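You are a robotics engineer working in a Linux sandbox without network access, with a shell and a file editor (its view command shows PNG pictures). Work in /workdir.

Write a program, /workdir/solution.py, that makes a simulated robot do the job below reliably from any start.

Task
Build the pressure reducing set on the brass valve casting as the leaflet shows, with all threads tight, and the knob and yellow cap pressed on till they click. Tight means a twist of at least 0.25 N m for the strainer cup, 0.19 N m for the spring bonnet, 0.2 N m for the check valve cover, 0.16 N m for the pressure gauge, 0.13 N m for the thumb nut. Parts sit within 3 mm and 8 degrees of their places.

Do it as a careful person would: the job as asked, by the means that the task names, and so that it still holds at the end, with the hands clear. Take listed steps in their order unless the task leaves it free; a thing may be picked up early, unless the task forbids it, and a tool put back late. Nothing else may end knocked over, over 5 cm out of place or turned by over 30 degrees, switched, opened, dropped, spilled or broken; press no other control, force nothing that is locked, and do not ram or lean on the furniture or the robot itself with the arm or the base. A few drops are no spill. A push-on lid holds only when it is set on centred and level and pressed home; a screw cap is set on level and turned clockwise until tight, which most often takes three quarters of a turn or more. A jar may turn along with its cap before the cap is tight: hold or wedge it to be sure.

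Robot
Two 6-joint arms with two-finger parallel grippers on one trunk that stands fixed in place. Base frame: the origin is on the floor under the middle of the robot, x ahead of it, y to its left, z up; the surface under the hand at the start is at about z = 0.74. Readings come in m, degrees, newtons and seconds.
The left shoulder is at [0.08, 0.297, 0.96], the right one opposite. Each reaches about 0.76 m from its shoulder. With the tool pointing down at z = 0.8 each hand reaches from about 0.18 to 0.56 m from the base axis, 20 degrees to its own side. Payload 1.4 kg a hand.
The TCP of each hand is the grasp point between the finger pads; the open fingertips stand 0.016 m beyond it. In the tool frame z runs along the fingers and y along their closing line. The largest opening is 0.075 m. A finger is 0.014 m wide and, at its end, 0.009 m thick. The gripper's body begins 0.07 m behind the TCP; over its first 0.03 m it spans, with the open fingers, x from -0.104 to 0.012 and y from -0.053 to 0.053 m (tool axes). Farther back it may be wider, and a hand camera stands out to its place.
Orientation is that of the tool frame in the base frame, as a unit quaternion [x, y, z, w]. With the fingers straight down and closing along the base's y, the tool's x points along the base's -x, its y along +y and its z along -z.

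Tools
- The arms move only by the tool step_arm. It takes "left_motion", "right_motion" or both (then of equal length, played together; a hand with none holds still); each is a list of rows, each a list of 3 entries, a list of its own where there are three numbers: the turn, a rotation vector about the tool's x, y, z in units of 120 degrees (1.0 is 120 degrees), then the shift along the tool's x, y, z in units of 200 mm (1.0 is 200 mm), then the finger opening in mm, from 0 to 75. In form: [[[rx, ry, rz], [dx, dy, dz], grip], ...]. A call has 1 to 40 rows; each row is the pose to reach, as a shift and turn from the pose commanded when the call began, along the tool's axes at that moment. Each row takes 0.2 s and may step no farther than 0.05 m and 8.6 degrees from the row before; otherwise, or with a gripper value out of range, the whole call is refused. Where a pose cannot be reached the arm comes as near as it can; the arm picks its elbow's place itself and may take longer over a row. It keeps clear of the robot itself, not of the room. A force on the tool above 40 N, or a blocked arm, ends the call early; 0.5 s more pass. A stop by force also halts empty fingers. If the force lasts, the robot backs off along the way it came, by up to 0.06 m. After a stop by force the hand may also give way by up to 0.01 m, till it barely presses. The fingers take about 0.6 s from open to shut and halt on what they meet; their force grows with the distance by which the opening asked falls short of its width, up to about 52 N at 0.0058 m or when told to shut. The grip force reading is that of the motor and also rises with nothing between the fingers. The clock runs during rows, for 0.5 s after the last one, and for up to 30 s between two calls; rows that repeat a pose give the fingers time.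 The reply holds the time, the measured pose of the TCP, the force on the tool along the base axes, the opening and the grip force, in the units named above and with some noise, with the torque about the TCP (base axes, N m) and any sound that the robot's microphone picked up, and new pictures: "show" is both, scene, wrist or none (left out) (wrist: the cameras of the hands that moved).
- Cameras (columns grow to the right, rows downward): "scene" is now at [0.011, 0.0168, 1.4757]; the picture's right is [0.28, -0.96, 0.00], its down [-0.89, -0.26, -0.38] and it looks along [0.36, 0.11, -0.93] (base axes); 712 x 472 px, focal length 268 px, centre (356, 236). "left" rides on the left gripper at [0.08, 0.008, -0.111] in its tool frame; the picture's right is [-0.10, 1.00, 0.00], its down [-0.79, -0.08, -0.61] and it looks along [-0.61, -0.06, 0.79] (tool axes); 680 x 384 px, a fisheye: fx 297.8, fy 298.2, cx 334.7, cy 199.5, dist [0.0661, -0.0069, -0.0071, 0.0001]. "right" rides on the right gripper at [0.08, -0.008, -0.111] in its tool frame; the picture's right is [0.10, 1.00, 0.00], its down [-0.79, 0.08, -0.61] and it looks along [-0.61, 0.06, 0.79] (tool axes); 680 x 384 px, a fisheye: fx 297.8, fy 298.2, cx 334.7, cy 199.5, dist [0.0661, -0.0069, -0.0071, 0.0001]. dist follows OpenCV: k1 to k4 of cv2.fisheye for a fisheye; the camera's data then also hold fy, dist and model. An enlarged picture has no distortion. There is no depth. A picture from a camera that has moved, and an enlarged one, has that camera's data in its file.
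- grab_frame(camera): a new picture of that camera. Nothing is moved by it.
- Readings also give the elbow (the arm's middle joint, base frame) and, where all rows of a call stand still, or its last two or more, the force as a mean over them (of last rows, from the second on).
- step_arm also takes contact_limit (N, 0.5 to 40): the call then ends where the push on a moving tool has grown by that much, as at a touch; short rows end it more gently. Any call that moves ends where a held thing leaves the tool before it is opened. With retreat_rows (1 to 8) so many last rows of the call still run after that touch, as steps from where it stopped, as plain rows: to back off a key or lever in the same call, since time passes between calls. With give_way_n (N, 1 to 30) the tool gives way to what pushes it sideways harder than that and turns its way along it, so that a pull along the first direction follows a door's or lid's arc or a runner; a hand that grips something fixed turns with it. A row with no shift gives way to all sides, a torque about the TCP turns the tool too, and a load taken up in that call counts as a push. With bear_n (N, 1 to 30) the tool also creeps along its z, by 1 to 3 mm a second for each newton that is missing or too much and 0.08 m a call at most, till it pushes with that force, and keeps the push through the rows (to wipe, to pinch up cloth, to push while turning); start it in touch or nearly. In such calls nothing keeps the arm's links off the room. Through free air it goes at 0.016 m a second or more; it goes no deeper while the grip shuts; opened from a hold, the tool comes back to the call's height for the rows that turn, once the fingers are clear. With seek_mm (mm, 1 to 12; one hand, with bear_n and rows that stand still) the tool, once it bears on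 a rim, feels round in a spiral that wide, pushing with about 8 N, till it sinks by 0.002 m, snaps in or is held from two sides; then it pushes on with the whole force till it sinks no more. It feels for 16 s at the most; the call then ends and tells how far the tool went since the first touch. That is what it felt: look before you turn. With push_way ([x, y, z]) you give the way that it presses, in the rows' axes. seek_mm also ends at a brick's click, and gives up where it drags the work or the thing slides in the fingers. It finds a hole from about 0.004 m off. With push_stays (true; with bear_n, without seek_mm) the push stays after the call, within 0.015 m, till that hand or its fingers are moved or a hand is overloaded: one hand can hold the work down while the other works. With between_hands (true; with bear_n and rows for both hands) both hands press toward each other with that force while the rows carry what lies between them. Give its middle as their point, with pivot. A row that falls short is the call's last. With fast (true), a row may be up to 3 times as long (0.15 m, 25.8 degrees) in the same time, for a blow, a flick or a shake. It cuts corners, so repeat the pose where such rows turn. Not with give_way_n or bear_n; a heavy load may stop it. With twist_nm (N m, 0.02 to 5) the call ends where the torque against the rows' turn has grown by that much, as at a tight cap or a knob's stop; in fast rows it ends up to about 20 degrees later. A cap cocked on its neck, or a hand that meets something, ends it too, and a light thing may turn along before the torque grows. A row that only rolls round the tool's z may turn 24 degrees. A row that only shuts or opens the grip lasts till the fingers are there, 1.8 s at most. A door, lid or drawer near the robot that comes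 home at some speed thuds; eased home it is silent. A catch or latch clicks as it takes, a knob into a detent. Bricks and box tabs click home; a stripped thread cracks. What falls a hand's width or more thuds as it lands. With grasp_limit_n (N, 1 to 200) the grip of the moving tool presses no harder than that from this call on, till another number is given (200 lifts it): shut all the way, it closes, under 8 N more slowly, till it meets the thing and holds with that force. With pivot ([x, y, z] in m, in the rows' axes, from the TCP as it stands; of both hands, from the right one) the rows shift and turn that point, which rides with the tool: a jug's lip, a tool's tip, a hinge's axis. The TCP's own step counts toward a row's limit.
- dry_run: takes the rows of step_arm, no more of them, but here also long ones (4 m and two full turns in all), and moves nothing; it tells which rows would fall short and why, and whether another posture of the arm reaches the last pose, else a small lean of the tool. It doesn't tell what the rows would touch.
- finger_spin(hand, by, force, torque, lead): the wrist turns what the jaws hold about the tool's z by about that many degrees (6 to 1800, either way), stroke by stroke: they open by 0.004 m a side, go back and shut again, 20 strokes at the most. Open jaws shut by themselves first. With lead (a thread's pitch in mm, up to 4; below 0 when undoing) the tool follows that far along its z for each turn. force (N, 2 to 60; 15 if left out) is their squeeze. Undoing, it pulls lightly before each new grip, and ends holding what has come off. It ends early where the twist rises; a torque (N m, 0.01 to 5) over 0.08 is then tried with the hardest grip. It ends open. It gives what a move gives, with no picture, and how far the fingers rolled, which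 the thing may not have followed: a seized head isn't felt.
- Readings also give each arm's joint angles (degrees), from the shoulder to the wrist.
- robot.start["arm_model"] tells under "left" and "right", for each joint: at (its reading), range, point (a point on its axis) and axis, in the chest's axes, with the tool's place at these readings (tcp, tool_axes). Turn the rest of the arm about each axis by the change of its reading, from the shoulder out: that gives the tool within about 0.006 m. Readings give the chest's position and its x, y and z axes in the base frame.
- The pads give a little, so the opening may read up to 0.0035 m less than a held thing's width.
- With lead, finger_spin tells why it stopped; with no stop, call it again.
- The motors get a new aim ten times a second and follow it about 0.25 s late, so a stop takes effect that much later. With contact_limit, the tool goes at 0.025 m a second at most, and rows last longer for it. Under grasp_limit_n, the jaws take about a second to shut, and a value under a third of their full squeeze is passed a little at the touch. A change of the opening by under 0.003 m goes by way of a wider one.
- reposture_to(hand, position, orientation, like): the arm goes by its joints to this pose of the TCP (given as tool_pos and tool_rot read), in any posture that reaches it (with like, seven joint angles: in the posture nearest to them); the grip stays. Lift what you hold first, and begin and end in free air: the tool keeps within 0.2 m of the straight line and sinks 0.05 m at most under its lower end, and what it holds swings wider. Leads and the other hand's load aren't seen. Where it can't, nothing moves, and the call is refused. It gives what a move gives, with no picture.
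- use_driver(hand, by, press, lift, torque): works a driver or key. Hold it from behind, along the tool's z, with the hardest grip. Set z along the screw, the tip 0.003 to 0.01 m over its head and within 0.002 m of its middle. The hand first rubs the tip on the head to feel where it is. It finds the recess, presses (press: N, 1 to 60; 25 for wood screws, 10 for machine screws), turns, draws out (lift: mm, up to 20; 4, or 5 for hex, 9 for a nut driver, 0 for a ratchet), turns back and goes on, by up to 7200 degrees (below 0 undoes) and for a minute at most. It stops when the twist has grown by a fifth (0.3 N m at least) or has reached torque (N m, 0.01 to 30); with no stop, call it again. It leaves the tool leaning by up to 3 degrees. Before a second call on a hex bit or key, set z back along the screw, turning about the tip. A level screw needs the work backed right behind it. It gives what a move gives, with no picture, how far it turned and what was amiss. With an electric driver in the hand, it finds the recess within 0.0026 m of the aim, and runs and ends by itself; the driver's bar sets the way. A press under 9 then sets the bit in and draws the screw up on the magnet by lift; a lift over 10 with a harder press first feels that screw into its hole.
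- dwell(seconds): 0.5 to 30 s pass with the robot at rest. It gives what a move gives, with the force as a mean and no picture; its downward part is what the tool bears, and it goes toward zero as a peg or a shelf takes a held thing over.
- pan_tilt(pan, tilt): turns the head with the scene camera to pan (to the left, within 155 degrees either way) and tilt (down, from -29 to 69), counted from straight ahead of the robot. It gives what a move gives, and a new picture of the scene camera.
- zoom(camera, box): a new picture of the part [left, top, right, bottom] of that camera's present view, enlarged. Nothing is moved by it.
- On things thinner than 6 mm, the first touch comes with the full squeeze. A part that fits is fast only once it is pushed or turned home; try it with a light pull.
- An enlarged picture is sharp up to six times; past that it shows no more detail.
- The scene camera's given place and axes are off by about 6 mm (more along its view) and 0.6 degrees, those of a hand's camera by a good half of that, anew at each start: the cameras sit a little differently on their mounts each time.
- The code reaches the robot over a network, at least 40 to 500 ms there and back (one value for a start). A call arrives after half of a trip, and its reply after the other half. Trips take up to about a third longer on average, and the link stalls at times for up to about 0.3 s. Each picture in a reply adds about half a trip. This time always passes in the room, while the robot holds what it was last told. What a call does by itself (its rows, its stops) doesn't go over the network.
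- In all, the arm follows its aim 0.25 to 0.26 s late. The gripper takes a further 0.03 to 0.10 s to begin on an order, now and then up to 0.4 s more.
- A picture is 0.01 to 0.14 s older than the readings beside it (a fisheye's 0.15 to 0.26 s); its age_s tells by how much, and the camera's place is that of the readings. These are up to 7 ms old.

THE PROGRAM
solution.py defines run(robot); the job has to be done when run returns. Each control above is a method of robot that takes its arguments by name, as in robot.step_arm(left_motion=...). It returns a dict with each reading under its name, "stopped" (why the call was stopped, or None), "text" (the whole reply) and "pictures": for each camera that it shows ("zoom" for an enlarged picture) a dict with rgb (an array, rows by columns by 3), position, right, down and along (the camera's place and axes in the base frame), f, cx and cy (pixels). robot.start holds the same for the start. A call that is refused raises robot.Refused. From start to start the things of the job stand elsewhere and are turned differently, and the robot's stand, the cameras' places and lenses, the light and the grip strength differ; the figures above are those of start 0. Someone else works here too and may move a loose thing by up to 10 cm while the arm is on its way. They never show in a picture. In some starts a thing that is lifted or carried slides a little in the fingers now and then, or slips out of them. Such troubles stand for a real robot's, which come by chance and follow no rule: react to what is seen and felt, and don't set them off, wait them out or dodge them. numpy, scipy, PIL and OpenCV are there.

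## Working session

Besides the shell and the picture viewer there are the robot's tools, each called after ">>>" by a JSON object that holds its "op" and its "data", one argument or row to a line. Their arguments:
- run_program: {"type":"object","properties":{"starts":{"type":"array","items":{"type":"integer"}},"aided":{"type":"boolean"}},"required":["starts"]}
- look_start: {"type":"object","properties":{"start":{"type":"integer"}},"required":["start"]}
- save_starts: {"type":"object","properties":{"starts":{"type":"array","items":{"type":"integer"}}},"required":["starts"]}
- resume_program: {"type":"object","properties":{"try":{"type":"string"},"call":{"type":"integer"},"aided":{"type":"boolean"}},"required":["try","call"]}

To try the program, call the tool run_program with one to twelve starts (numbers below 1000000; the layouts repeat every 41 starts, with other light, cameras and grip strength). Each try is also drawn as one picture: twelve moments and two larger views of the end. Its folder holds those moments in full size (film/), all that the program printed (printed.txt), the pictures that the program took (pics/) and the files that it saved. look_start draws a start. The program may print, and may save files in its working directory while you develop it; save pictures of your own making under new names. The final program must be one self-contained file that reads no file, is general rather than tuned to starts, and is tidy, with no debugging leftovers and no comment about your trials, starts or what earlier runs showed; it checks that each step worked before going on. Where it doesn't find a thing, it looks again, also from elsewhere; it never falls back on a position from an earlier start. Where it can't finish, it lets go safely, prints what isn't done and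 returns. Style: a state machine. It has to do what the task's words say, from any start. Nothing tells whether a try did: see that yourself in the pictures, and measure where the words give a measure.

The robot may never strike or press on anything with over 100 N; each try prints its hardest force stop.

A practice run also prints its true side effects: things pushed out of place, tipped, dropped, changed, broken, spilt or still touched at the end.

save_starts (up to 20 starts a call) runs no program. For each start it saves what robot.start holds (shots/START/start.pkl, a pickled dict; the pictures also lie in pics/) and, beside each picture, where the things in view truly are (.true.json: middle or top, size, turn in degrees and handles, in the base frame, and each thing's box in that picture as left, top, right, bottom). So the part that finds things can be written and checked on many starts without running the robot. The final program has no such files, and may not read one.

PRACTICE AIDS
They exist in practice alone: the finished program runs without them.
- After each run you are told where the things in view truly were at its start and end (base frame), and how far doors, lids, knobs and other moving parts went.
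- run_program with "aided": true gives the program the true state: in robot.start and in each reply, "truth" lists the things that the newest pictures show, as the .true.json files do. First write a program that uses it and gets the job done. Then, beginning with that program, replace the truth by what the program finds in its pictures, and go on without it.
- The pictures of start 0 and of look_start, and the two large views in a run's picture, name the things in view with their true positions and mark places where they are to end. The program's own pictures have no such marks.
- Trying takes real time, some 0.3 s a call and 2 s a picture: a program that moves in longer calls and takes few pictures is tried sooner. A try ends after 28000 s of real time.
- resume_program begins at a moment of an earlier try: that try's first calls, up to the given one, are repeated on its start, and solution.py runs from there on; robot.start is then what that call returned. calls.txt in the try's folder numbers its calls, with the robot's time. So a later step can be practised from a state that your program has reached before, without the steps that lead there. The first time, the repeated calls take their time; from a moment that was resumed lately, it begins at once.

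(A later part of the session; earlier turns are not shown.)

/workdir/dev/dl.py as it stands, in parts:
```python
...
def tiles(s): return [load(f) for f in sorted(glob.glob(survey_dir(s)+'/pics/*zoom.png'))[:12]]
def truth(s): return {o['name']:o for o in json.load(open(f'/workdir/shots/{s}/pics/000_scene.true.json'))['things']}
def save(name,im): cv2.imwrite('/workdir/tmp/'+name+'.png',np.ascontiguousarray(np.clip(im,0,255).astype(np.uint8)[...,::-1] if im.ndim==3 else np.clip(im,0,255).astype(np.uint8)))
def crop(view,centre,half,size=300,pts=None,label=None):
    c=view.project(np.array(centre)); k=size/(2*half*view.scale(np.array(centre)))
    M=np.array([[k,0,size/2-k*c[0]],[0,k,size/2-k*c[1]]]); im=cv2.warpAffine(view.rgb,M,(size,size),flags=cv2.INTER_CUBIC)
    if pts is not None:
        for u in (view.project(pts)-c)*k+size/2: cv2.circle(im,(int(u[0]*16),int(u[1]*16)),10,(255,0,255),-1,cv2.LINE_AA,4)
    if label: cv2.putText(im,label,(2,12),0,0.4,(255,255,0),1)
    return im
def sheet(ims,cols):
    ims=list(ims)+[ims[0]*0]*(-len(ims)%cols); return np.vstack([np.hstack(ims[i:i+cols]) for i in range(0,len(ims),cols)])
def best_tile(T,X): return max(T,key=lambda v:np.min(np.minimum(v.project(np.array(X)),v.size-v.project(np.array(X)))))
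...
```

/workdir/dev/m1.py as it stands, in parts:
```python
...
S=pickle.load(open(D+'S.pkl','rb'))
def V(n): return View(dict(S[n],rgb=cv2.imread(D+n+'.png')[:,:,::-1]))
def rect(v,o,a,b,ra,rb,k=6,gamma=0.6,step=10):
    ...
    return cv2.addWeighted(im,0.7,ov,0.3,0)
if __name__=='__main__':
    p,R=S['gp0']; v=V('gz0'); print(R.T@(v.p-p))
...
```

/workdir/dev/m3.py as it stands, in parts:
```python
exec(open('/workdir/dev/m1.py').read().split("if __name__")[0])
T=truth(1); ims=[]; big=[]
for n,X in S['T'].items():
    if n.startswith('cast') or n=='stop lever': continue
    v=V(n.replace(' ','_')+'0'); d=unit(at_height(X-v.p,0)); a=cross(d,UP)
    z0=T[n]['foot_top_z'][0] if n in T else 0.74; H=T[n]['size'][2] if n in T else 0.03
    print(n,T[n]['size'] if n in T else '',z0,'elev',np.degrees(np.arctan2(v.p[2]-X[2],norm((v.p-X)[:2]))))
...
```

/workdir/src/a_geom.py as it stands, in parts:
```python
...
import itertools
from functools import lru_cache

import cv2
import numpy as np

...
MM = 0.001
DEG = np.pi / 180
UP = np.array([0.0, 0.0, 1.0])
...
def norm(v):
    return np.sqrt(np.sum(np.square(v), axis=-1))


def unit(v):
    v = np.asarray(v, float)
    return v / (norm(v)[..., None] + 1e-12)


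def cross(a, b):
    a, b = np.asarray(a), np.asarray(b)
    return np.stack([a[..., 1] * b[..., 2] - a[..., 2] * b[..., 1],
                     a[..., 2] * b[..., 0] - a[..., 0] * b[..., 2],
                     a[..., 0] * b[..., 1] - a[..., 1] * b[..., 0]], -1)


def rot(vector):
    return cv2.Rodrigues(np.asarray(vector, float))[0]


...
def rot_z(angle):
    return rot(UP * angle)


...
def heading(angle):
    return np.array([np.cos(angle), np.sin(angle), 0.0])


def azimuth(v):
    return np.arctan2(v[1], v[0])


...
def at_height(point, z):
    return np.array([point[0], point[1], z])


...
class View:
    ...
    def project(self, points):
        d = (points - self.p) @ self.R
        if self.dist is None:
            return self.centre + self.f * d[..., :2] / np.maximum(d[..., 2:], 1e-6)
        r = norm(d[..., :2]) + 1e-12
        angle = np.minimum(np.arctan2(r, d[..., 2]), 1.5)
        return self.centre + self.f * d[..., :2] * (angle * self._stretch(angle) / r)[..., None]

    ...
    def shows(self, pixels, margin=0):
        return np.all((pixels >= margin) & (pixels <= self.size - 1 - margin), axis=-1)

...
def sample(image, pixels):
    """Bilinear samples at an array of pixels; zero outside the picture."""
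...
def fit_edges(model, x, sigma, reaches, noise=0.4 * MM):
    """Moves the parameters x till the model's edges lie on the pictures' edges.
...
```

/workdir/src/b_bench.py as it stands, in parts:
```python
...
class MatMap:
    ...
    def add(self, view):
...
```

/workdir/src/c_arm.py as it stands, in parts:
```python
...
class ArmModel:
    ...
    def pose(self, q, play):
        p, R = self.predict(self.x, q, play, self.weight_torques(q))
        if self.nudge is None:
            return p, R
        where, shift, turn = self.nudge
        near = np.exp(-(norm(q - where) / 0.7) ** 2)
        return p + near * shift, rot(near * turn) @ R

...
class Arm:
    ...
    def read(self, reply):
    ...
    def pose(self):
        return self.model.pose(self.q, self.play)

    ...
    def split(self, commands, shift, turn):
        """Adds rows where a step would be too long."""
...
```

```bash
cd /workdir && cat > src/d_shapes.py <<'EOF'


# ---------------------------------------------------------------- shapes

class Lathe:
    """A body of revolution about z.

    Each loop lists its corners anticlockwise as (radius, height) in mm; a third entry gives
    the colour from that corner on. A smooth body shows no edges but its outline.
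    """

    CELL, MARGIN = 0.5 * MM, 30 * MM

    def __init__(self, *loops, smooth=False):
        self.smooth, self.colours, starts, ends, self.before = smooth, [], [], [], []
        for loop in loops:
            self.before += list(len(starts) + np.roll(np.arange(len(loop)), 1))
            for corner, following in zip(loop, loop[1:] + loop[:1]):
                self.colours.append(corner[2] if len(corner) > 2 else self.colours[-1])
                starts.append(corner[:2])
                ends.append(following[:2])
        self.starts, self.ends = np.array(starts) * MM, np.array(ends) * MM
        self.normals = unit((self.ends - self.starts)[:, ::-1] * [1, -1])
        self.faces = np.flatnonzero(self.starts[:, 0] + self.ends[:, 0] > 0)

    @cached_property
    def field(self):
        radius, height = self.starts.max(0) + self.MARGIN
        grid = np.stack(np.meshgrid(np.arange(0, radius, self.CELL) + 1e-7,
                                    np.arange(-self.MARGIN, height, self.CELL) + 1e-7), -1)
        nearest, inside = np.inf, False
        for a, b in zip(self.starts[self.faces], self.ends[self.faces]):
            along = np.clip((grid - a) @ (b - a) / np.sum((b - a) ** 2), 0, 1)
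            nearest = np.minimum(nearest, norm(grid - a - along[..., None] * (b - a)))
            share = (grid[..., 1] - a[1]) / (b[1] - a[1] + 1e-15)
            inside = inside ^ ((share >= 0) & (share < 1) & (a[0] + share * (b[0] - a[0]) > grid[..., 0]))
        return np.minimum(np.where(inside, -nearest, nearest) - self.MARGIN, 0).astype(np.float32)

    def distance(self, points):
        cells = np.stack([np.hypot(points[..., 0], points[..., 1]), points[..., 2] + self.MARGIN], -1)
        return sample(self.field, cells / self.CELL) + self.MARGIN

    @staticmethod
    def swept(corner, angles):
        r, h, angles = np.broadcast_arrays(corner[..., 0], corner[..., 1], angles)
        return np.stack([r * np.cos(angles), r * np.sin(angles), h], -1)

    def edges(self, eye, spacing):
        points, tangents = [], []
        for k in self.faces:
            a, b, normal = self.starts[k], self.ends[k], self.normals[k]
            if a[0] > 0:
                angles = np.linspace(0, 2 * np.pi, max(8, int(2 * np.pi * a[0] / spacing)), endpoint=False)
                ring = self.swept(a, angles + k)
                one, other = (np.sum(self.swept(n, angles + k) * (eye - ring), 1) > 0
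                              for n in (normal, self.normals[self.before[k]]))
                seen = one ^ other if self.smooth else one | other
                points.append(ring[seen])
                tangents.append(cross(UP, ring[seen]) / a[0])
            count = int(norm(b - a) / spacing)
            if count and normal[0] > 0.1:
                cosine = (a[0] - normal[1] * (eye[2] - a[1]) / normal[0]) / (norm(eye[:2]) + 1e-9)
                line = a + (b - a) * (np.arange(count)[:, None] + 0.5) / count
                for angle in (azimuth(eye) + np.array([-1, 1]) * np.arccos(cosine) if abs(cosine) < 1 else ()):
                    points.append(self.swept(line, angle))
                    tangents.append(np.tile(self.swept(unit(b - a), angle), (count, 1)))
        return np.concatenate(points), np.concatenate(tangents)

    def skin(self, spacing):
        points, normals, colours = [], [], []
        for k in self.faces:
            a, b = self.starts[k], self.ends[k]
            count = int(np.pi * (a[0] + b[0]) * norm(b - a) / spacing ** 2 + 0.5)
            share, angles = (np.arange(count) + 0.5) / max(count, 1), np.arange(count) * 2.399963
            if abs(b[0] - a[0]) > 1e-6:
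                share = (np.sqrt(a[0] ** 2 + share * (b[0] ** 2 - a[0] ** 2)) - a[0]) / (b[0] - a[0])
            points.append(self.swept(a + share[:, None] * (b - a), angles))
            normals.append(self.swept(self.normals[k], angles))
            colours += [self.colours[k]] * count
        return np.concatenate(points), np.concatenate(normals), np.array(colours, int)


class Block:
    """A box between two corners, given in mm."""

    def __init__(self, low, high, colour):
        self.middle, self.half = (np.add(high, low) / 2 * MM, np.subtract(high, low) / 2 * MM)
        self.colour = colour

    def distance(self, points):
        beyond = np.abs(points - self.middle) - self.half
        return norm(np.maximum(beyond, 0)) + np.minimum(beyond.max(-1), 0)

    def steps(self, axis, spacing):
        count = max(1, int(2 * self.half[axis] / spacing))
        return ((np.arange(count) + 0.5) / count * 2 - 1)[:, None] * self.half[axis] * np.eye(3)[axis]

    def edges(self, eye, spacing):
        points, tangents = [], []
        for axis, *signs in itertools.product(range(3), (-1, 1), (-1, 1)):
            corner = np.insert(signs, axis, 0)
            if np.any(corner * (eye - self.middle) > self.half):
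                points.append(self.middle + corner * self.half + self.steps(axis, spacing))
                tangents.append(np.tile(np.eye(3)[axis], (len(points[-1]), 1)))
        return np.concatenate(points), np.concatenate(tangents)

    def skin(self, spacing):
        points, normals = [], []
        for axis, sign in itertools.product(range(3), (-1, 1)):
            normal = sign * np.eye(3)[axis]
            face = self.steps(axis - 1, spacing)[:, None] + self.steps(axis - 2, spacing)
            points.append(self.middle + normal * self.half + face.reshape(-1, 3))
            normals.append(np.tile(normal, (len(points[-1]), 1)))
        points = np.concatenate(points)
        return points, np.concatenate(normals), np.full(len(points), self.colour)


class Hull:
    """A convex solid, given by its corners in mm; it only hides things or is in the way."""

    def __init__(self, corners):
        self.corners = np.array(corners, float) * MM
        self.planes = np.unique(ConvexHull(self.corners).equations.round(6), axis=0)

    def distance(self, points):
        return np.max(points @ self.planes[:, :3].T + self.planes[:, 3], -1)


class Group:
    """Shapes joined rigidly; each piece is a shape, or a shape with its place and turn."""

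    def __init__(self, *pieces):
        self.pieces = [Solid(*piece) if isinstance(piece, tuple) else Solid(piece) for piece in pieces]

    def distance(self, points):
        return np.min([piece.distance(points) for piece in self.pieces], 0)

    def edges(self, eye, spacing):
        return tuple(map(np.concatenate, zip(*[piece.all_edges(eye, spacing) for piece in self.pieces])))

    def skin(self, spacing):
        return tuple(map(np.concatenate, zip(*[piece.skin(spacing) for piece in self.pieces])))


@lru_cache(maxsize=None)
def skin_of(shape, spacing):
    points, normals, colours = shape.skin(spacing)
    outside = shape.distance(points) > -0.2 * MM
    return points[outside], normals[outside], colours[outside]


@lru_cache(maxsize=None)
def ball_of(shape):
    points = shape.corners if isinstance(shape, Hull) else skin_of(shape, 3 * MM)[0]
    middle = (points.min(0) + points.max(0)) / 2
    return middle, norm(points - middle).max() + 2 * MM


class Solid:
    """A shape at a pose."""

    def __init__(self, shape, p=(0, 0, 0), R=np.eye(3)):
        self.shape, self.p, self.R = shape, np.array(p, float), R

    @property
    def axis(self):
        return self.R[:, 2]

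    @property
    def middle(self):
        return self.at(ball_of(self.shape)[0])

    @property
    def size(self):
        return ball_of(self.shape)[1]

    def at(self, local):
        return self.p + np.asarray(local) @ self.R.T

    def local(self, points):
        return (points - self.p) @ self.R

    def carried(self, p, R):
        """The solid after it was given relative to a frame, and that frame is at this pose."""
        return Solid(self.shape, p + R @ self.p, R @ self.R)

    def relative(self, p, R):
        return Solid(self.shape, R.T @ (self.p - p), R.T @ self.R)

    def distance(self, points):
        return self.shape.distance(self.local(points))

    def all_edges(self, eye, spacing):
        points, tangents = self.shape.edges(self.local(eye), spacing)
        return self.at(points), tangents @ self.R.T

    def skin(self, spacing):
        points, normals, colours = skin_of(self.shape, spacing)
        return self.at(points), normals @ self.R.T, colours

    def hides(self, points, eye, margin=-0.15 * MM):
        """Which of the points lie behind this solid."""
        rays, middle, size = unit(eye - points), self.middle, self.size + max(margin, 0)
        along = np.sum((middle - points) * rays, 1)
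        half = np.sqrt(np.maximum(size ** 2 - norm(middle - points) ** 2 + along ** 2, 0))
        near = (half > 0) & (along + half > 0)
        hidden = np.zeros(len(points), bool)
        if near.any():
            first, last = np.maximum(along - half, 0)[near], (along + half)[near]
            depths = first[:, None] + (last - first)[:, None] * np.linspace(0.1, 1, 24) ** 1.7
            hidden[near] = self.distance(points[near, None] + depths[..., None] * rays[near, None]).min(1) < margin
        return hidden

    def edges(self, eye, spacing, others=()):
        """The edges that can be seen from the eye, and their tangents."""
        points, tangents = self.all_edges(eye, spacing)
        seen = ~self.hides(points, eye) & (self.distance(points) > -0.2 * MM)
        for other in others:
            seen[seen] = ~other.hides(points[seen], eye, 0.5 * MM)
        return points[seen], tangents[seen]


def refine(solid, views, shift, turn, reaches, others=(), frame=np.eye(3)):
    """Fits a solid's pose to the pictures' edges.

    shift and turn tell how far the pose may be off, along and about the frame's axes.
    Gives the solid, and the share of its edges that were met.
    """
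    middle = solid.middle

    def posed(x):
        R = rot(frame @ x[3:])
        return Solid(solid.shape, middle + frame @ x[:3] + R @ (solid.p - middle), R @ solid.R)

    def model(x):
        now, entries = posed(x), []
        for view in views:
            points, tangents = now.edges(view.p, max(1.2 * MM, now.size / 50), others)
            entries.append((lambda x, view=view, local=now.local(points): (view, posed(x).at(local)),
                            tangents, None))
        return entries

    sigma = np.maximum(np.r_[np.broadcast_to(shift, 3), np.broadcast_to(turn, 3)], 1e-6)
    x, share, _ = fit_edges(model, np.zeros(6), sigma, np.array(reaches) * MM)
    return posed(x), share
EOF
cat > src/e_kit.py <<'EOF'


# ---------------------------------------------------------------- the kit

MAT, WOOD, BRASS, BLACK, WHITE, GREY, STEEL, BLUE, GREEN, YELLOW, ORANGE, RED, CLEAR = range(13)
ALONG_X = rot([0, np.pi / 2, 0])


def ring(inner, outer, height, colour):
    return Lathe([(inner, 0, colour), (outer, 0), (outer, height), (inner, height)])


def coil(height):
    return [(11.7 + 1.5 * np.cos(a), height + 1.5 * np.sin(a), GREEN) for a in np.arange(8) * np.pi / 4]


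SHAPES = {
    "cup seal": ring(17.8, 21.2, 4, BLACK),
    "strainer mesh": Lathe([(9, 0, WHITE), (11.7, 0), (11.7, 5, GREY), (11.7, 55, WHITE), (11.7, 60), (9, 60)]),
    "strainer cup": Lathe([(18, 0, BLACK), (21.6, 0), (21.6, 14), (19, 14, CLEAR), (19, 57), (16, 61), (0, 61),
                           (0, 57), (15.5, 57), (15.5, 14, BLACK), (18, 14)]),
    "reducer cartridge": Lathe([(0, 0, BLUE), (11, 0), (11, 16), (6, 16, BRASS), (6, 32), (5, 33), (0, 33)]),
    "diaphragm": Lathe([(6.5, 0, BLACK), (17.7, 0), (17.7, 3.5), (10, 3.5, STEEL), (10, 14), (6.5, 14)]),
    "slip ring": ring(14.3, 17.7, 11, WHITE),
    "coil spring": Lathe(*[coil(h) for h in np.linspace(1.5, 38.5, 7)], smooth=True),
    "spring plate": Lathe([(0, 0, BRASS), (9.5, 0), (9.5, 6), (13.6, 6), (13.6, 9), (6, 9), (6, 18), (5, 19), (0, 19)]),
    "spring bonnet": Lathe([(22.5, 0, BLACK), (25, 0), (25, 16), (23, 18), (18, 18), (18, 61.5), (16.5, 63),
                            (8, 63, BRASS), (8, 72), (7, 73), (0, 73), (0, 58, BLACK), (14.5, 58), (14.5, 14), (22.5, 14)]),
    "setting knob": Lathe([(8.3, 0, GREEN), (16.7, 0), (16.7, 16), (14.7, 18), (0, 18), (0, 10), (8.3, 10)]),
    "fibre washer": ring(13.2, 16, 4, ORANGE),
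    "check valve": Lathe([(0, 0, WHITE), (10, 0), (10, 22), (7, 22, GREY), (7, 36), (0, 36)]),
    "check valve cover": Lathe([(13.5, 0, BRASS), (16.2, 0), (16.2, 12), (15.2, 13), (10.5, 13), (10.5, 21), (12.2, 21),
                                (12.2, 27), (0, 27), (0, 23), (8, 23), (8, 10), (13.5, 10)]),
    "pressure gauge": Lathe([(0, 0, BRASS), (6.6, 0), (6.6, 14), (10, 14), (10, 22, BLACK), (20, 22), (20, 41),
                             (18.3, 42, WHITE), (0, 42)]),
    "test point cap": Lathe([(5.2, 0, YELLOW), (8.1, 0), (8.1, 16), (7, 17), (0, 17), (0, 11), (5.2, 11)]),
    "thumb nut": Lathe([(3, 0, BRASS), (6, 0), (6, 5), (9.5, 5), (9.5, 14), (3, 14)]),
}

PORTS = {
    "stem": (-113, [(0, 30, BRASS), (10, 30), (10, 48), (3, 48), (3, 65), (2, 66), (0, 66)]),
    "strainer": (-57, [(0, 25, BRASS), (22, 25), (22, 41), (17.3, 41), (17.3, 55), (16.3, 56), (13.3, 56), (12.3, 55),
                       (12.3, 40), (0, 40)]),
    "reducer": (3, [(0, 25, BRASS), (25, 25), (25, 52), (22, 52), (22, 64), (21, 65), (19.3, 65), (18.3, 64),
                    (18.3, 54), (12.6, 54), (11.6, 53), (11.6, 38), (0, 38)]),
    "check": (57, [(0, 25, BRASS), (17, 25), (17, 49), (13, 49), (13, 60), (12.3, 61), (11.3, 61), (10.6, 60),
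                   (10.6, 45), (0, 45)]),
    "test": (87, [(0, 30, BRASS), (9, 30), (9, 45), (5, 45), (5, 54), (4, 55), (0, 55)]),
    "gauge": (121, [(0, 30, BRASS), (11, 30), (11, 52), (8.2, 52), (7.2, 51), (7.2, 40), (0, 40)]),
}
EOF
sed -i 's/^from functools import lru_cache/from functools import cached_property, lru_cache/; s/^import numpy as np/import numpy as np\nfrom scipy.spatial import ConvexHull/' src/a_geom.py
cat > dev/m4.py <<'EOF'
exec(open('/workdir/dev/m1.py').read().split("if __name__")[0])
T=truth(1); ims=[]
for n,X in S['T'].items():
    if n.startswith('cast') or n=='stop lever': continue
    v=V(n.replace(' ','_')+'0'); z0=T[n]['foot_top_z'][0] if n in T else 0.74
    k={'gauge':'pressure gauge','nut':'thumb nut'}.get(n,n)
    if n=='gauge': X=X+[-.008,0.001,0]
    if n=='nut': X=X+[.011,0.002,0]
    t=time.time(); so,share=refine(Solid(SHAPES[k],at_height(X,z0)),[v],[.005,.005,.0003],0,[4,3,2,1,.6,.4]); 
    print(k,(so.p-at_height(X,z0))*1000,round(share,2),round(time.time()-t,2))
    ims.append(crop(v,so.middle,so.size*1.0,480,so.edges(v.p,1.0*MM)[0],k))
save('fit',sheet(ims,4))
EOF
python3 dev/m4.py
```

```text
strainer mesh [ 1.    1.53 -0.02] 0.43 0.17
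cup seal [-0.87  0.48  0.05] 0.53 0.13
reducer cartridge [-0.35  1.04 -0.03] 0.69 0.12
diaphragm [-0.55  1.53 -0.04] 0.57 0.13
slip ring [2.14 0.12 0.05] 0.57 0.12
coil spring [-0.61  0.24 -0.02] 0.48 0.38
spring plate [1.59 2.45 0.09] 0.79 0.14
check valve [ 6.46 -2.12  0.05] 0.58 0.12
fibre washer [-0.33  1.08 -0.01] 0.51 0.12
strainer cup [-1.16  2.    0.11] 0.39 0.18
spring bonnet [ 1.23  1.41 -0.13] 0.37 0.23
setting knob [-0.86  0.97  0.05] 0.55 0.12
check valve cover [0.17 0.64 0.05] 0.54 0.17
test point cap [ 0.18  0.15 -0.01] 0.74 0.11
pressure gauge [-1.73 -0.83  0.21] 0.55 0.15
thumb nut [2.42 2.53 0.02] 0.61 0.11
```

View /workdir/tmp/fit.png

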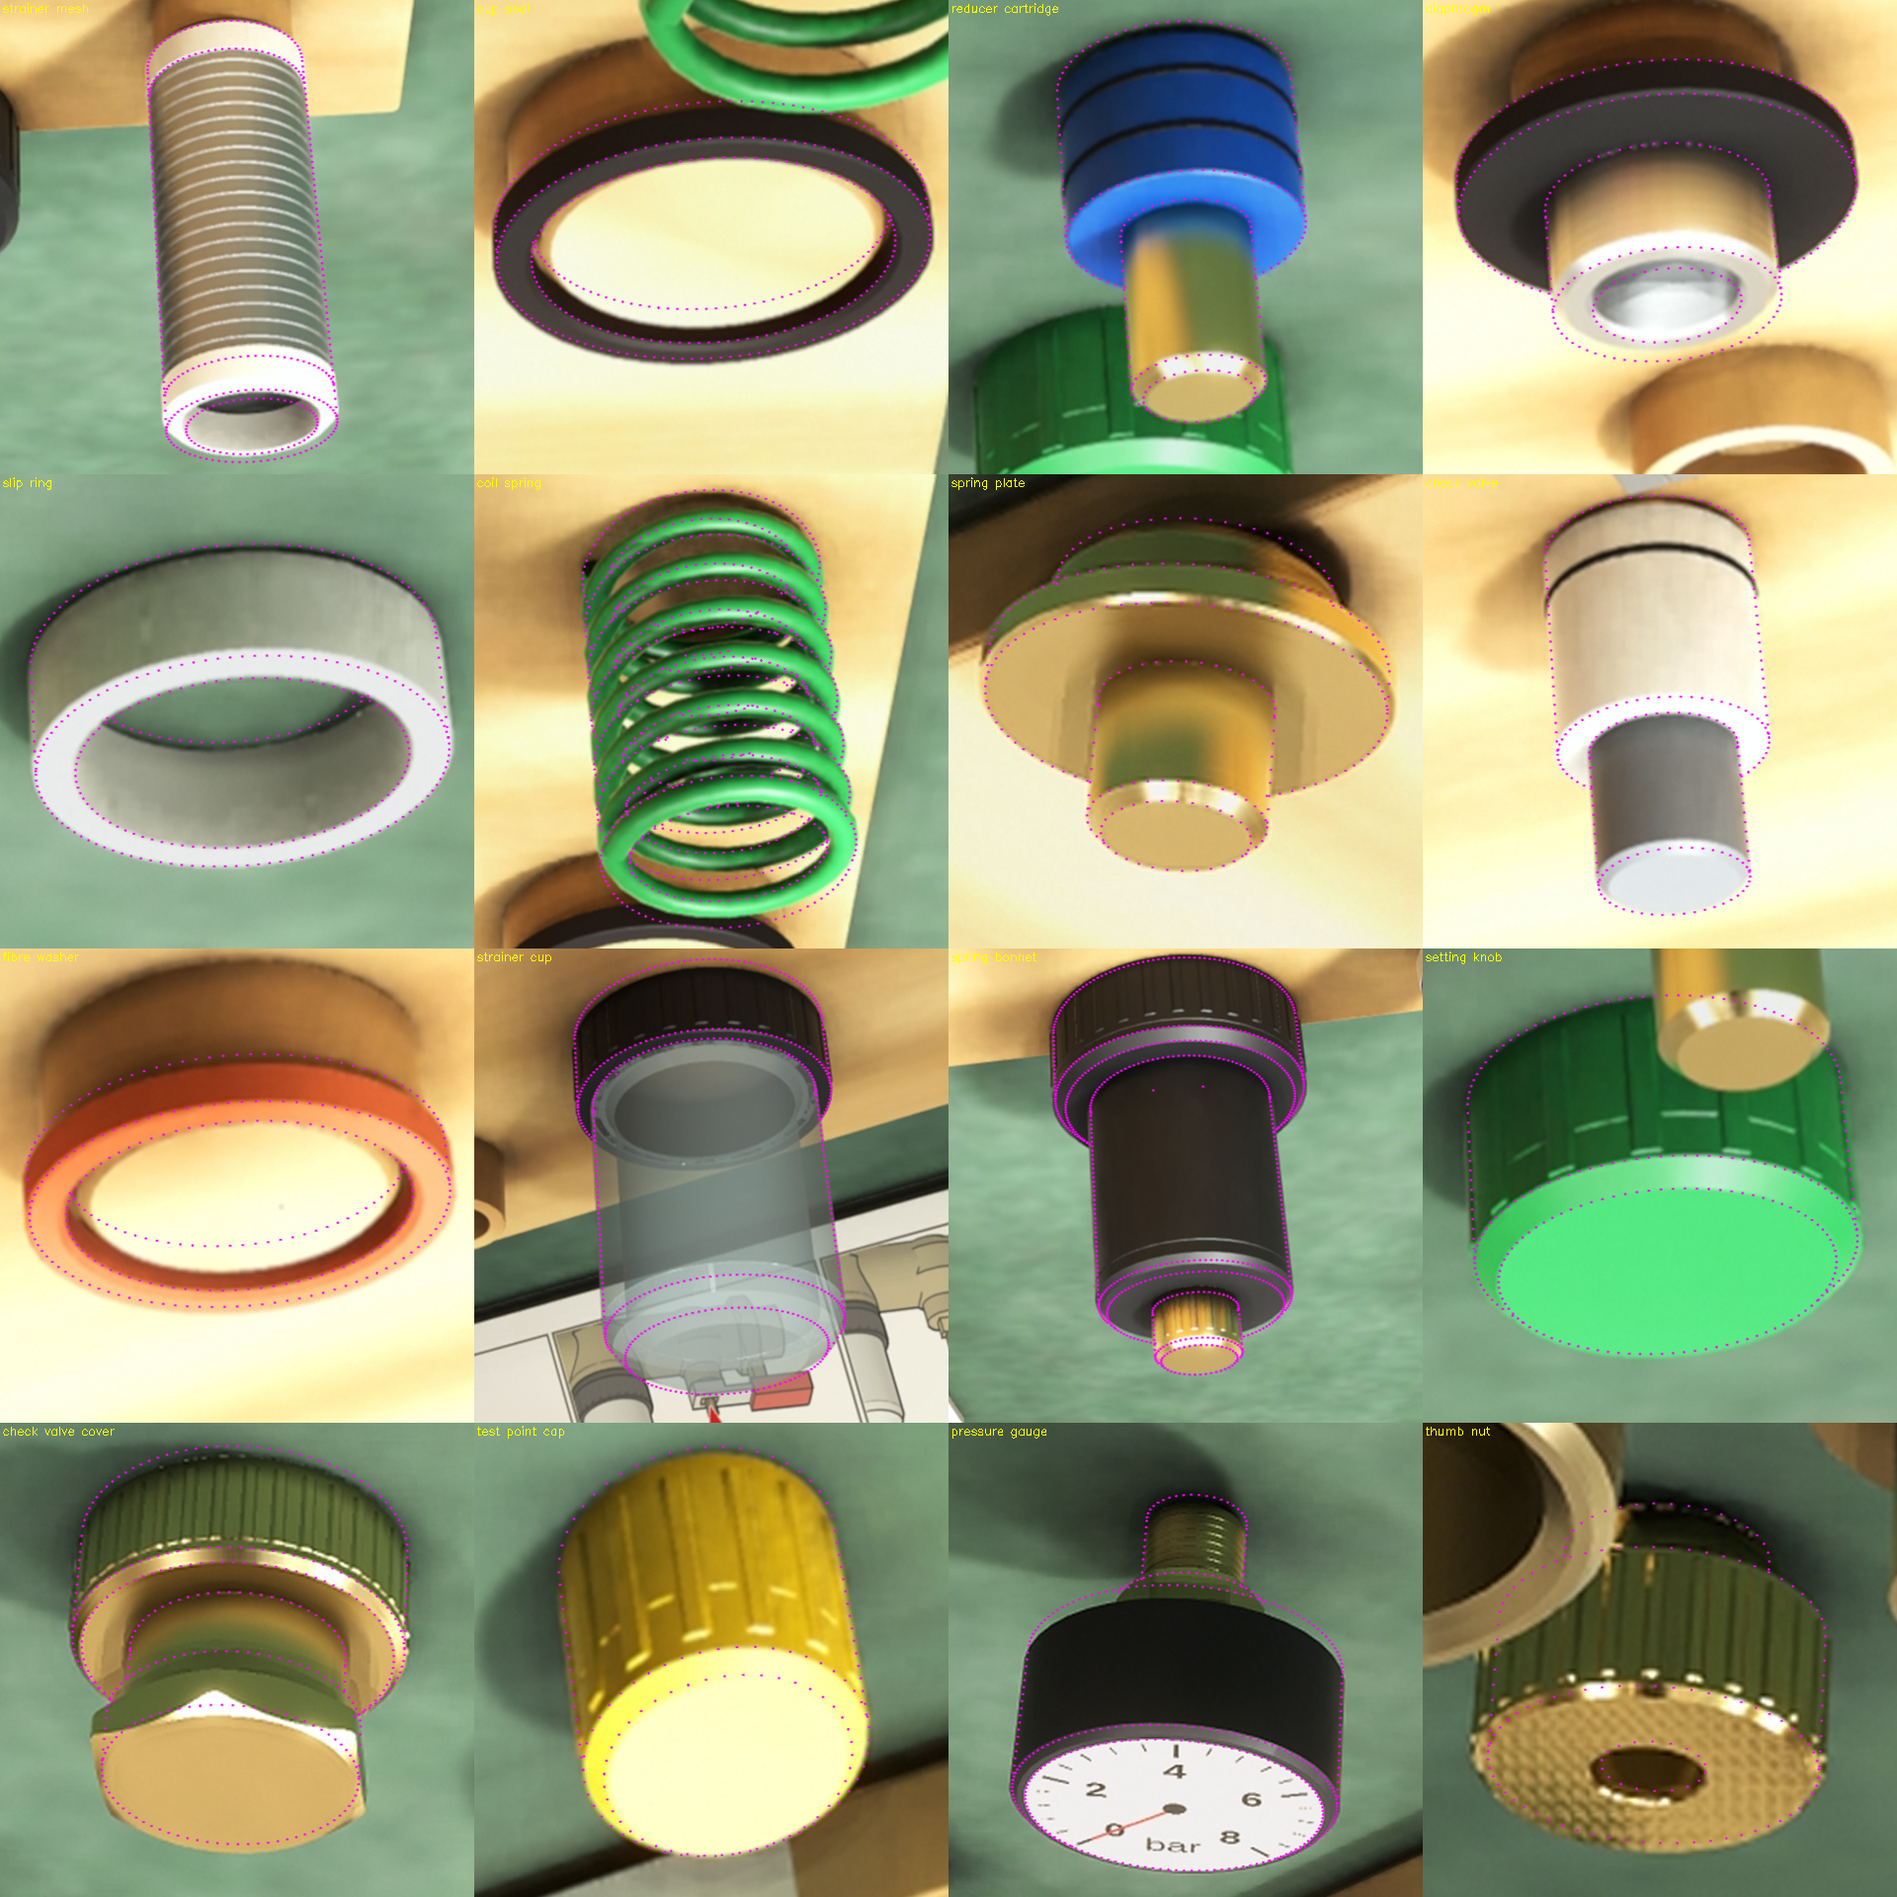

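```bash
cd /workdir && cat > dev/m5.py <<'EOF'
exec(open('/workdir/dev/m1.py').read().split("if __name__")[0])
def fit_profile(loop, obs, free, sig_pose, reaches=(1.5,1,.6,.4,.3), sig=0.7, others=()):
    """obs: list of (views, Solid); per-obs pose params + shared corner params. free: list of (list of (corner,dim))"""
    base=np.array([c[:2] for c in loop],float); n=len(free)
    def lathe(x):
        b=base.copy()
        for k,f in enumerate(free):
            for c,d in f: b[c,d]+=x[k]/MM
        return Lathe([tuple(q)+tuple(c[2:]) for q,c in zip(b,loop)]),b
    def model(x):
        sh,b=lathe(x); E=[]
        for i,(views,so) in enumerate(obs):
            def pose(x,i=i,so=so): y=x[n+6*i:n+6*i+6]; return so.p+y[:3],rot(y[3:])@so.R
            now=Solid(sh,*pose(x))
            for v in views:
                P,T=now.edges(v.p,0.9*MM,others); L=now.local(P); rh=np.c_[norm(L[:,:2]),L[:,2]]/MM; ang=np.arctan2(L[:,1],L[:,0])
                a,c=b,np.roll(b,-1,0); t=np.clip(((rh[:,None]-a)*(c-a)).sum(-1)/(((c-a)**2).sum(-1)+1e-9),0,1); k=norm(rh[:,None]-a-t[...,None]*(c-a)).argmin(1); t=t[np.arange(len(k)),k][:,None]
                def place(x,v=v,k=k,t=t,ang=ang,pose=pose):
                    bb=base.copy()
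                    for m,f in enumerate(free):
                        for c,d in f: bb[c,d]+=x[m]/MM
                    p,R=pose(x); return v,p+Lathe.swept((bb[k]*(1-t)+np.roll(bb,-1,0)[k]*t)*MM,ang)@R.T
                E.append((place,T,None))
        return E
    x,share,sd=fit_edges(model,np.zeros(n+6*len(obs)),np.r_[[sig*MM]*n,np.tile(sig_pose,len(obs))],np.array(reaches)*MM)
    sh,b=lathe(x); return b,[Solid(sh,so.p+x[n+6*i:n+6*i+3],rot(x[n+6*i+3:n+6*i+6])@so.R) for i,(v,so) in enumerate(obs)],share
def tied(loop,skip=()):
    """corners that share a radius or a height move together"""
    out=[]
    for d in (0,1):
        g=[]
        for k,c in enumerate(loop):
            if (d==0 and c[0]==0) or (d==1 and c[1] in skip): continue
            if g and g[-1][-1]==(k-1,d) and loop[k-1][d]==c[d]: g[-1].append((k,d))
            else: g.append([(k,d)])
        out+=g
    return out
if __name__=='__main__':
    u=heading(86*DEG); o=at_height(S['T']['cast2']-0.01*u,0.74); views=[V(f'cast{i}{j}') for i in range(5) for j in range(2)]
    body=Solid(Lathe([(0,-150,BRASS),(17.3,-150),(17.3,150),(0,150)]),o+UP*.021,rot_z(86*DEG)@ALONG_X); body.shape.MARGIN=0.16
    ims=[];C=[]
    for n,(s,loop) in PORTS.items():
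        so=Solid(Lathe(loop),o+u*s*MM); vs=[v for v in views if v.shows(v.project(so.at([0,0,.05])),110)]
        so,_=refine(so,vs,[.004,.004,.0001],0,[3,2,1,.6],[body])
        b,(so,),share=fit_profile(loop,[(vs,so)],tied(loop,(25,30)),[.002,.002,1e-6,1e-6,1e-6,1e-6],others=[body])
        C.append(so.p); print(n,len(vs),round(share,2),(so.p-o)@rot_z(86*DEG)*1000,[tuple(np.round(q,1).tolist()) for q in b])
        ims+=[crop(v,so.at([0,0,.05]),.032,440,so.edges(v.p,1.0*MM,[body])[0],n) for v in vs[:2]]
    save('fit',sheet(ims,4))
EOF
python3 dev/m5.py
```

```text
stem 2 0.72 [-112.69   -2.56   -0.02] [(0.0, 30.0), (10.0, 30.0), (10.0, 47.0), (3.0, 47.0), (3.0, 64.2), (1.9, 65.2), (0.0, 65.2)]
strainer 2 0.77 [-56.74  -1.68  -0.09] [(0.0, 25.0), (21.9, 25.0), (21.9, 42.2), (17.4, 42.2), (17.4, 54.4), (16.5, 55.5), (13.8, 55.5), (12.4, 54.2), (12.4, 39.2), (0.0, 39.2)]
reducer 2 0.52 [ 3.   -0.56  0.23] [(0.0, 25.0), (23.8, 25.0), (23.8, 52.5), (21.5, 52.5), (21.5, 64.3), (21.3, 64.8), (19.1, 64.8), (18.4, 64.2), (18.4, 54.5), (12.4, 54.5), (11.6, 52.8), (11.6, 38.1), (0.0, 38.1)]
check 2 0.77 [56.43 -0.06  0.07] [(0.0, 25.0), (16.3, 25.0), (16.3, 50.3), (12.9, 50.3), (12.9, 60.7), (12.1, 61.5), (11.4, 61.5), (10.3, 60.4), (10.3, 45.0), (0.0, 45.0)]
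test 4 0.57 [88.32 -0.21  0.01] [(0.0, 30.0), (8.4, 30.0), (8.4, 45.1), (4.6, 45.1), (4.6, 54.1), (3.6, 55.4), (0.0, 55.4)]
gauge 2 0.83 [122.94  -1.37  -0.  ] [(0.0, 30.0), (10.4, 30.0), (10.4, 51.5), (8.1, 51.5), (6.8, 50.4), (6.8, 39.9), (0.0, 39.9)]
```

View /workdir/tmp/fit.png

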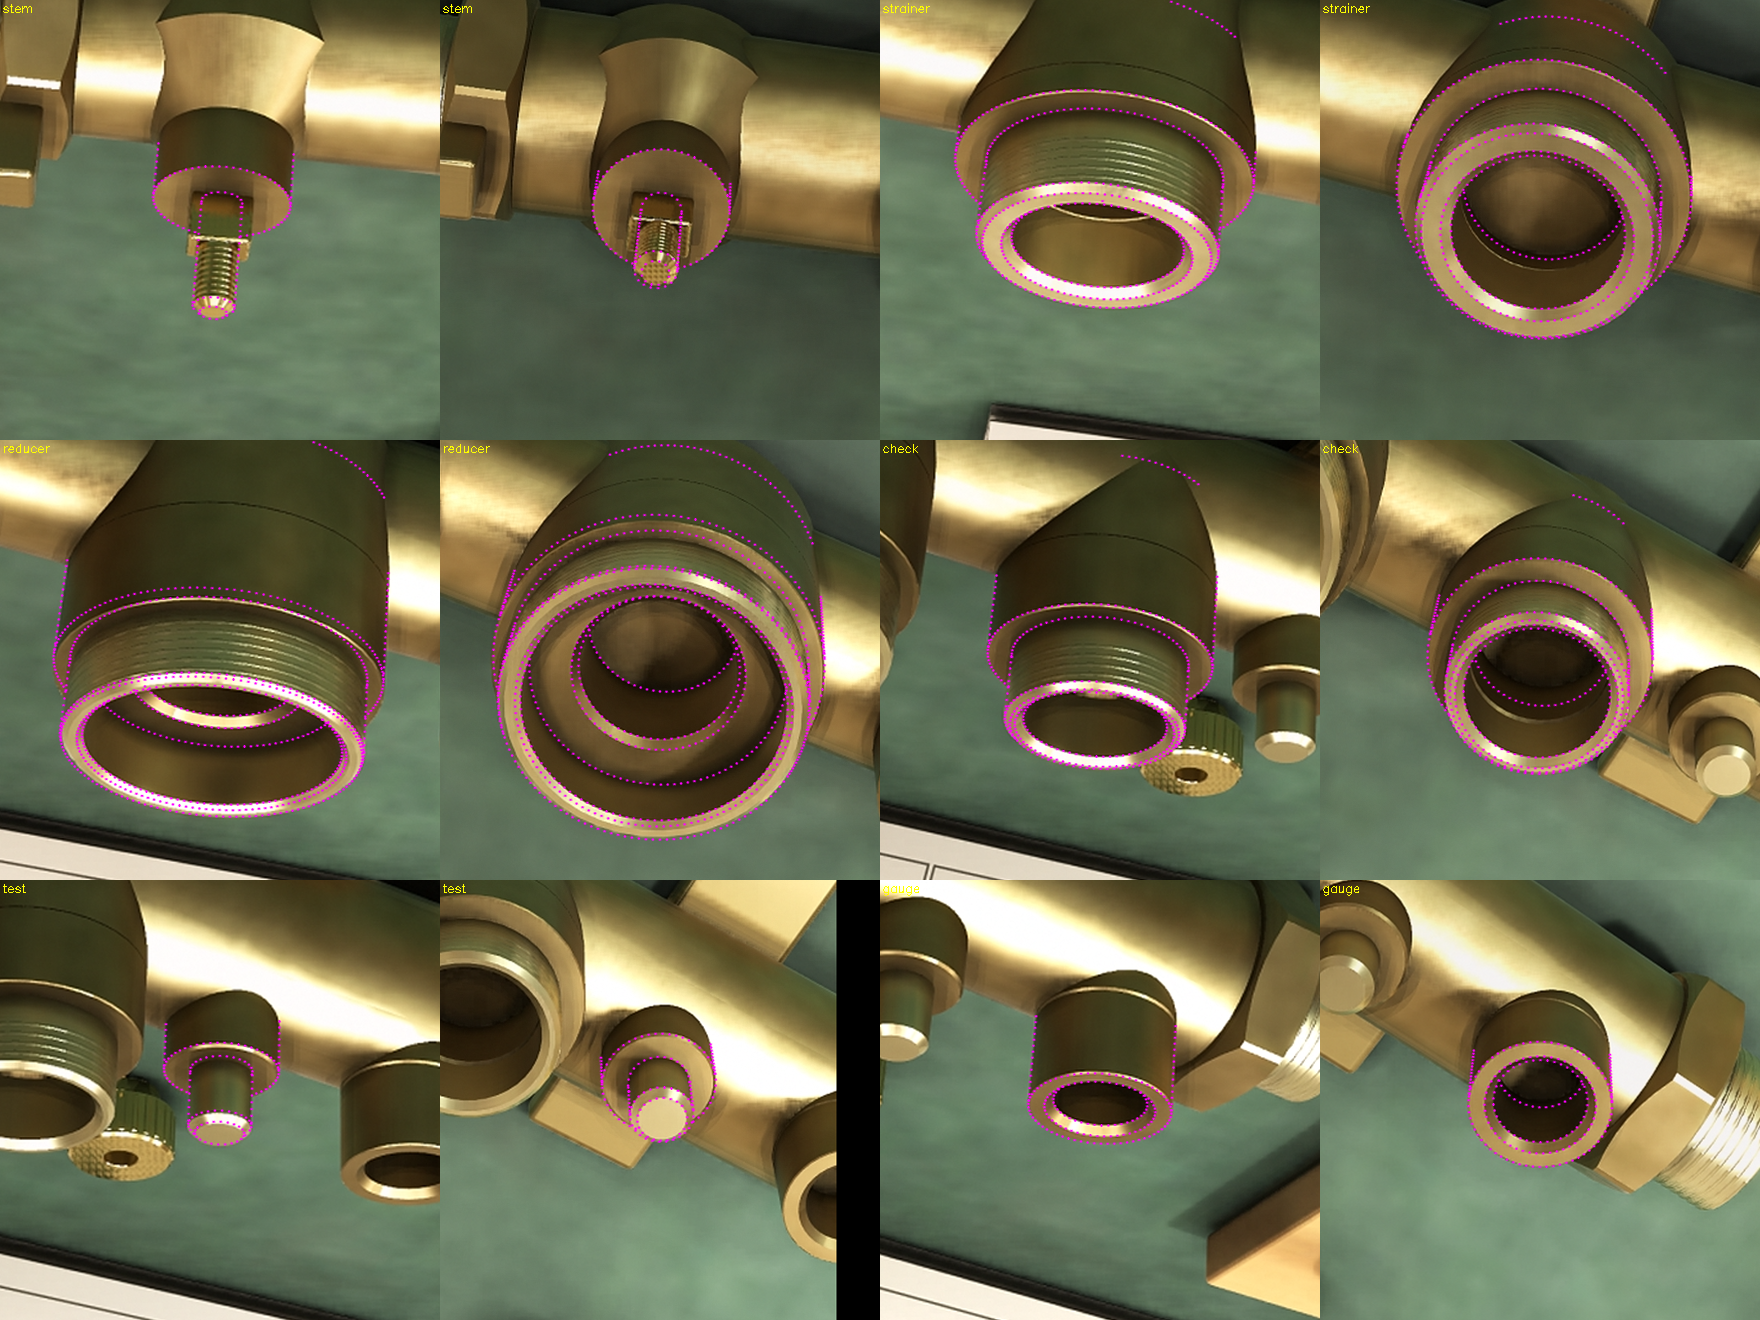

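```bash
cd /workdir && cat > dev/m6.py <<'EOF'
exec(open('/workdir/dev/m1.py').read().split("if __name__")[0])
u=heading(86.3*DEG); w=cross(UP,u); o=at_height(S['T']['cast2']-0.01*u,0.74)-w*0.001
a=rect(V('cast01'),o+UP*0.048,u,w,(-170,-90),(-35,35),7,0.7,5)
b=rect(V('cast11'),o+UP*0.006,u,w,(-95,-15),(-15,55),7,0.7,5)
c=rect(V('cast41'),o+UP*0.006,u,w,(70,170),(-20,50),7,0.7,5)
X=S['T']['stop lever']; v=V('check_valve0'); v2=V('stop_lever0')
d=rect(v2,at_height(X,.772),np.array([0,1.,0]),np.array([-1.,0,0]),(-45,45),(-20,25),7,0.9,5)
e=rect(v2,at_height(X,.754)-[.0085,0,0],np.array([0,1.,0]),UP,(-45,45),(-10,35),7,0.9,5)
T=tiles(1); t=best_tile(T,[.35,.224,.77]); f=rect(t,np.array([.35,.224,.772])+[.008,.0035,0],np.array([0,1.,0]),np.array([-1.,0,0]),(-40,40),(-20,25),7,1,5)
save('fit',np.vstack([np.hstack([a,b,c]),np.hstack([d,e,f])]))
EOF
python3 dev/m6.py
```

```text
(no output)
```

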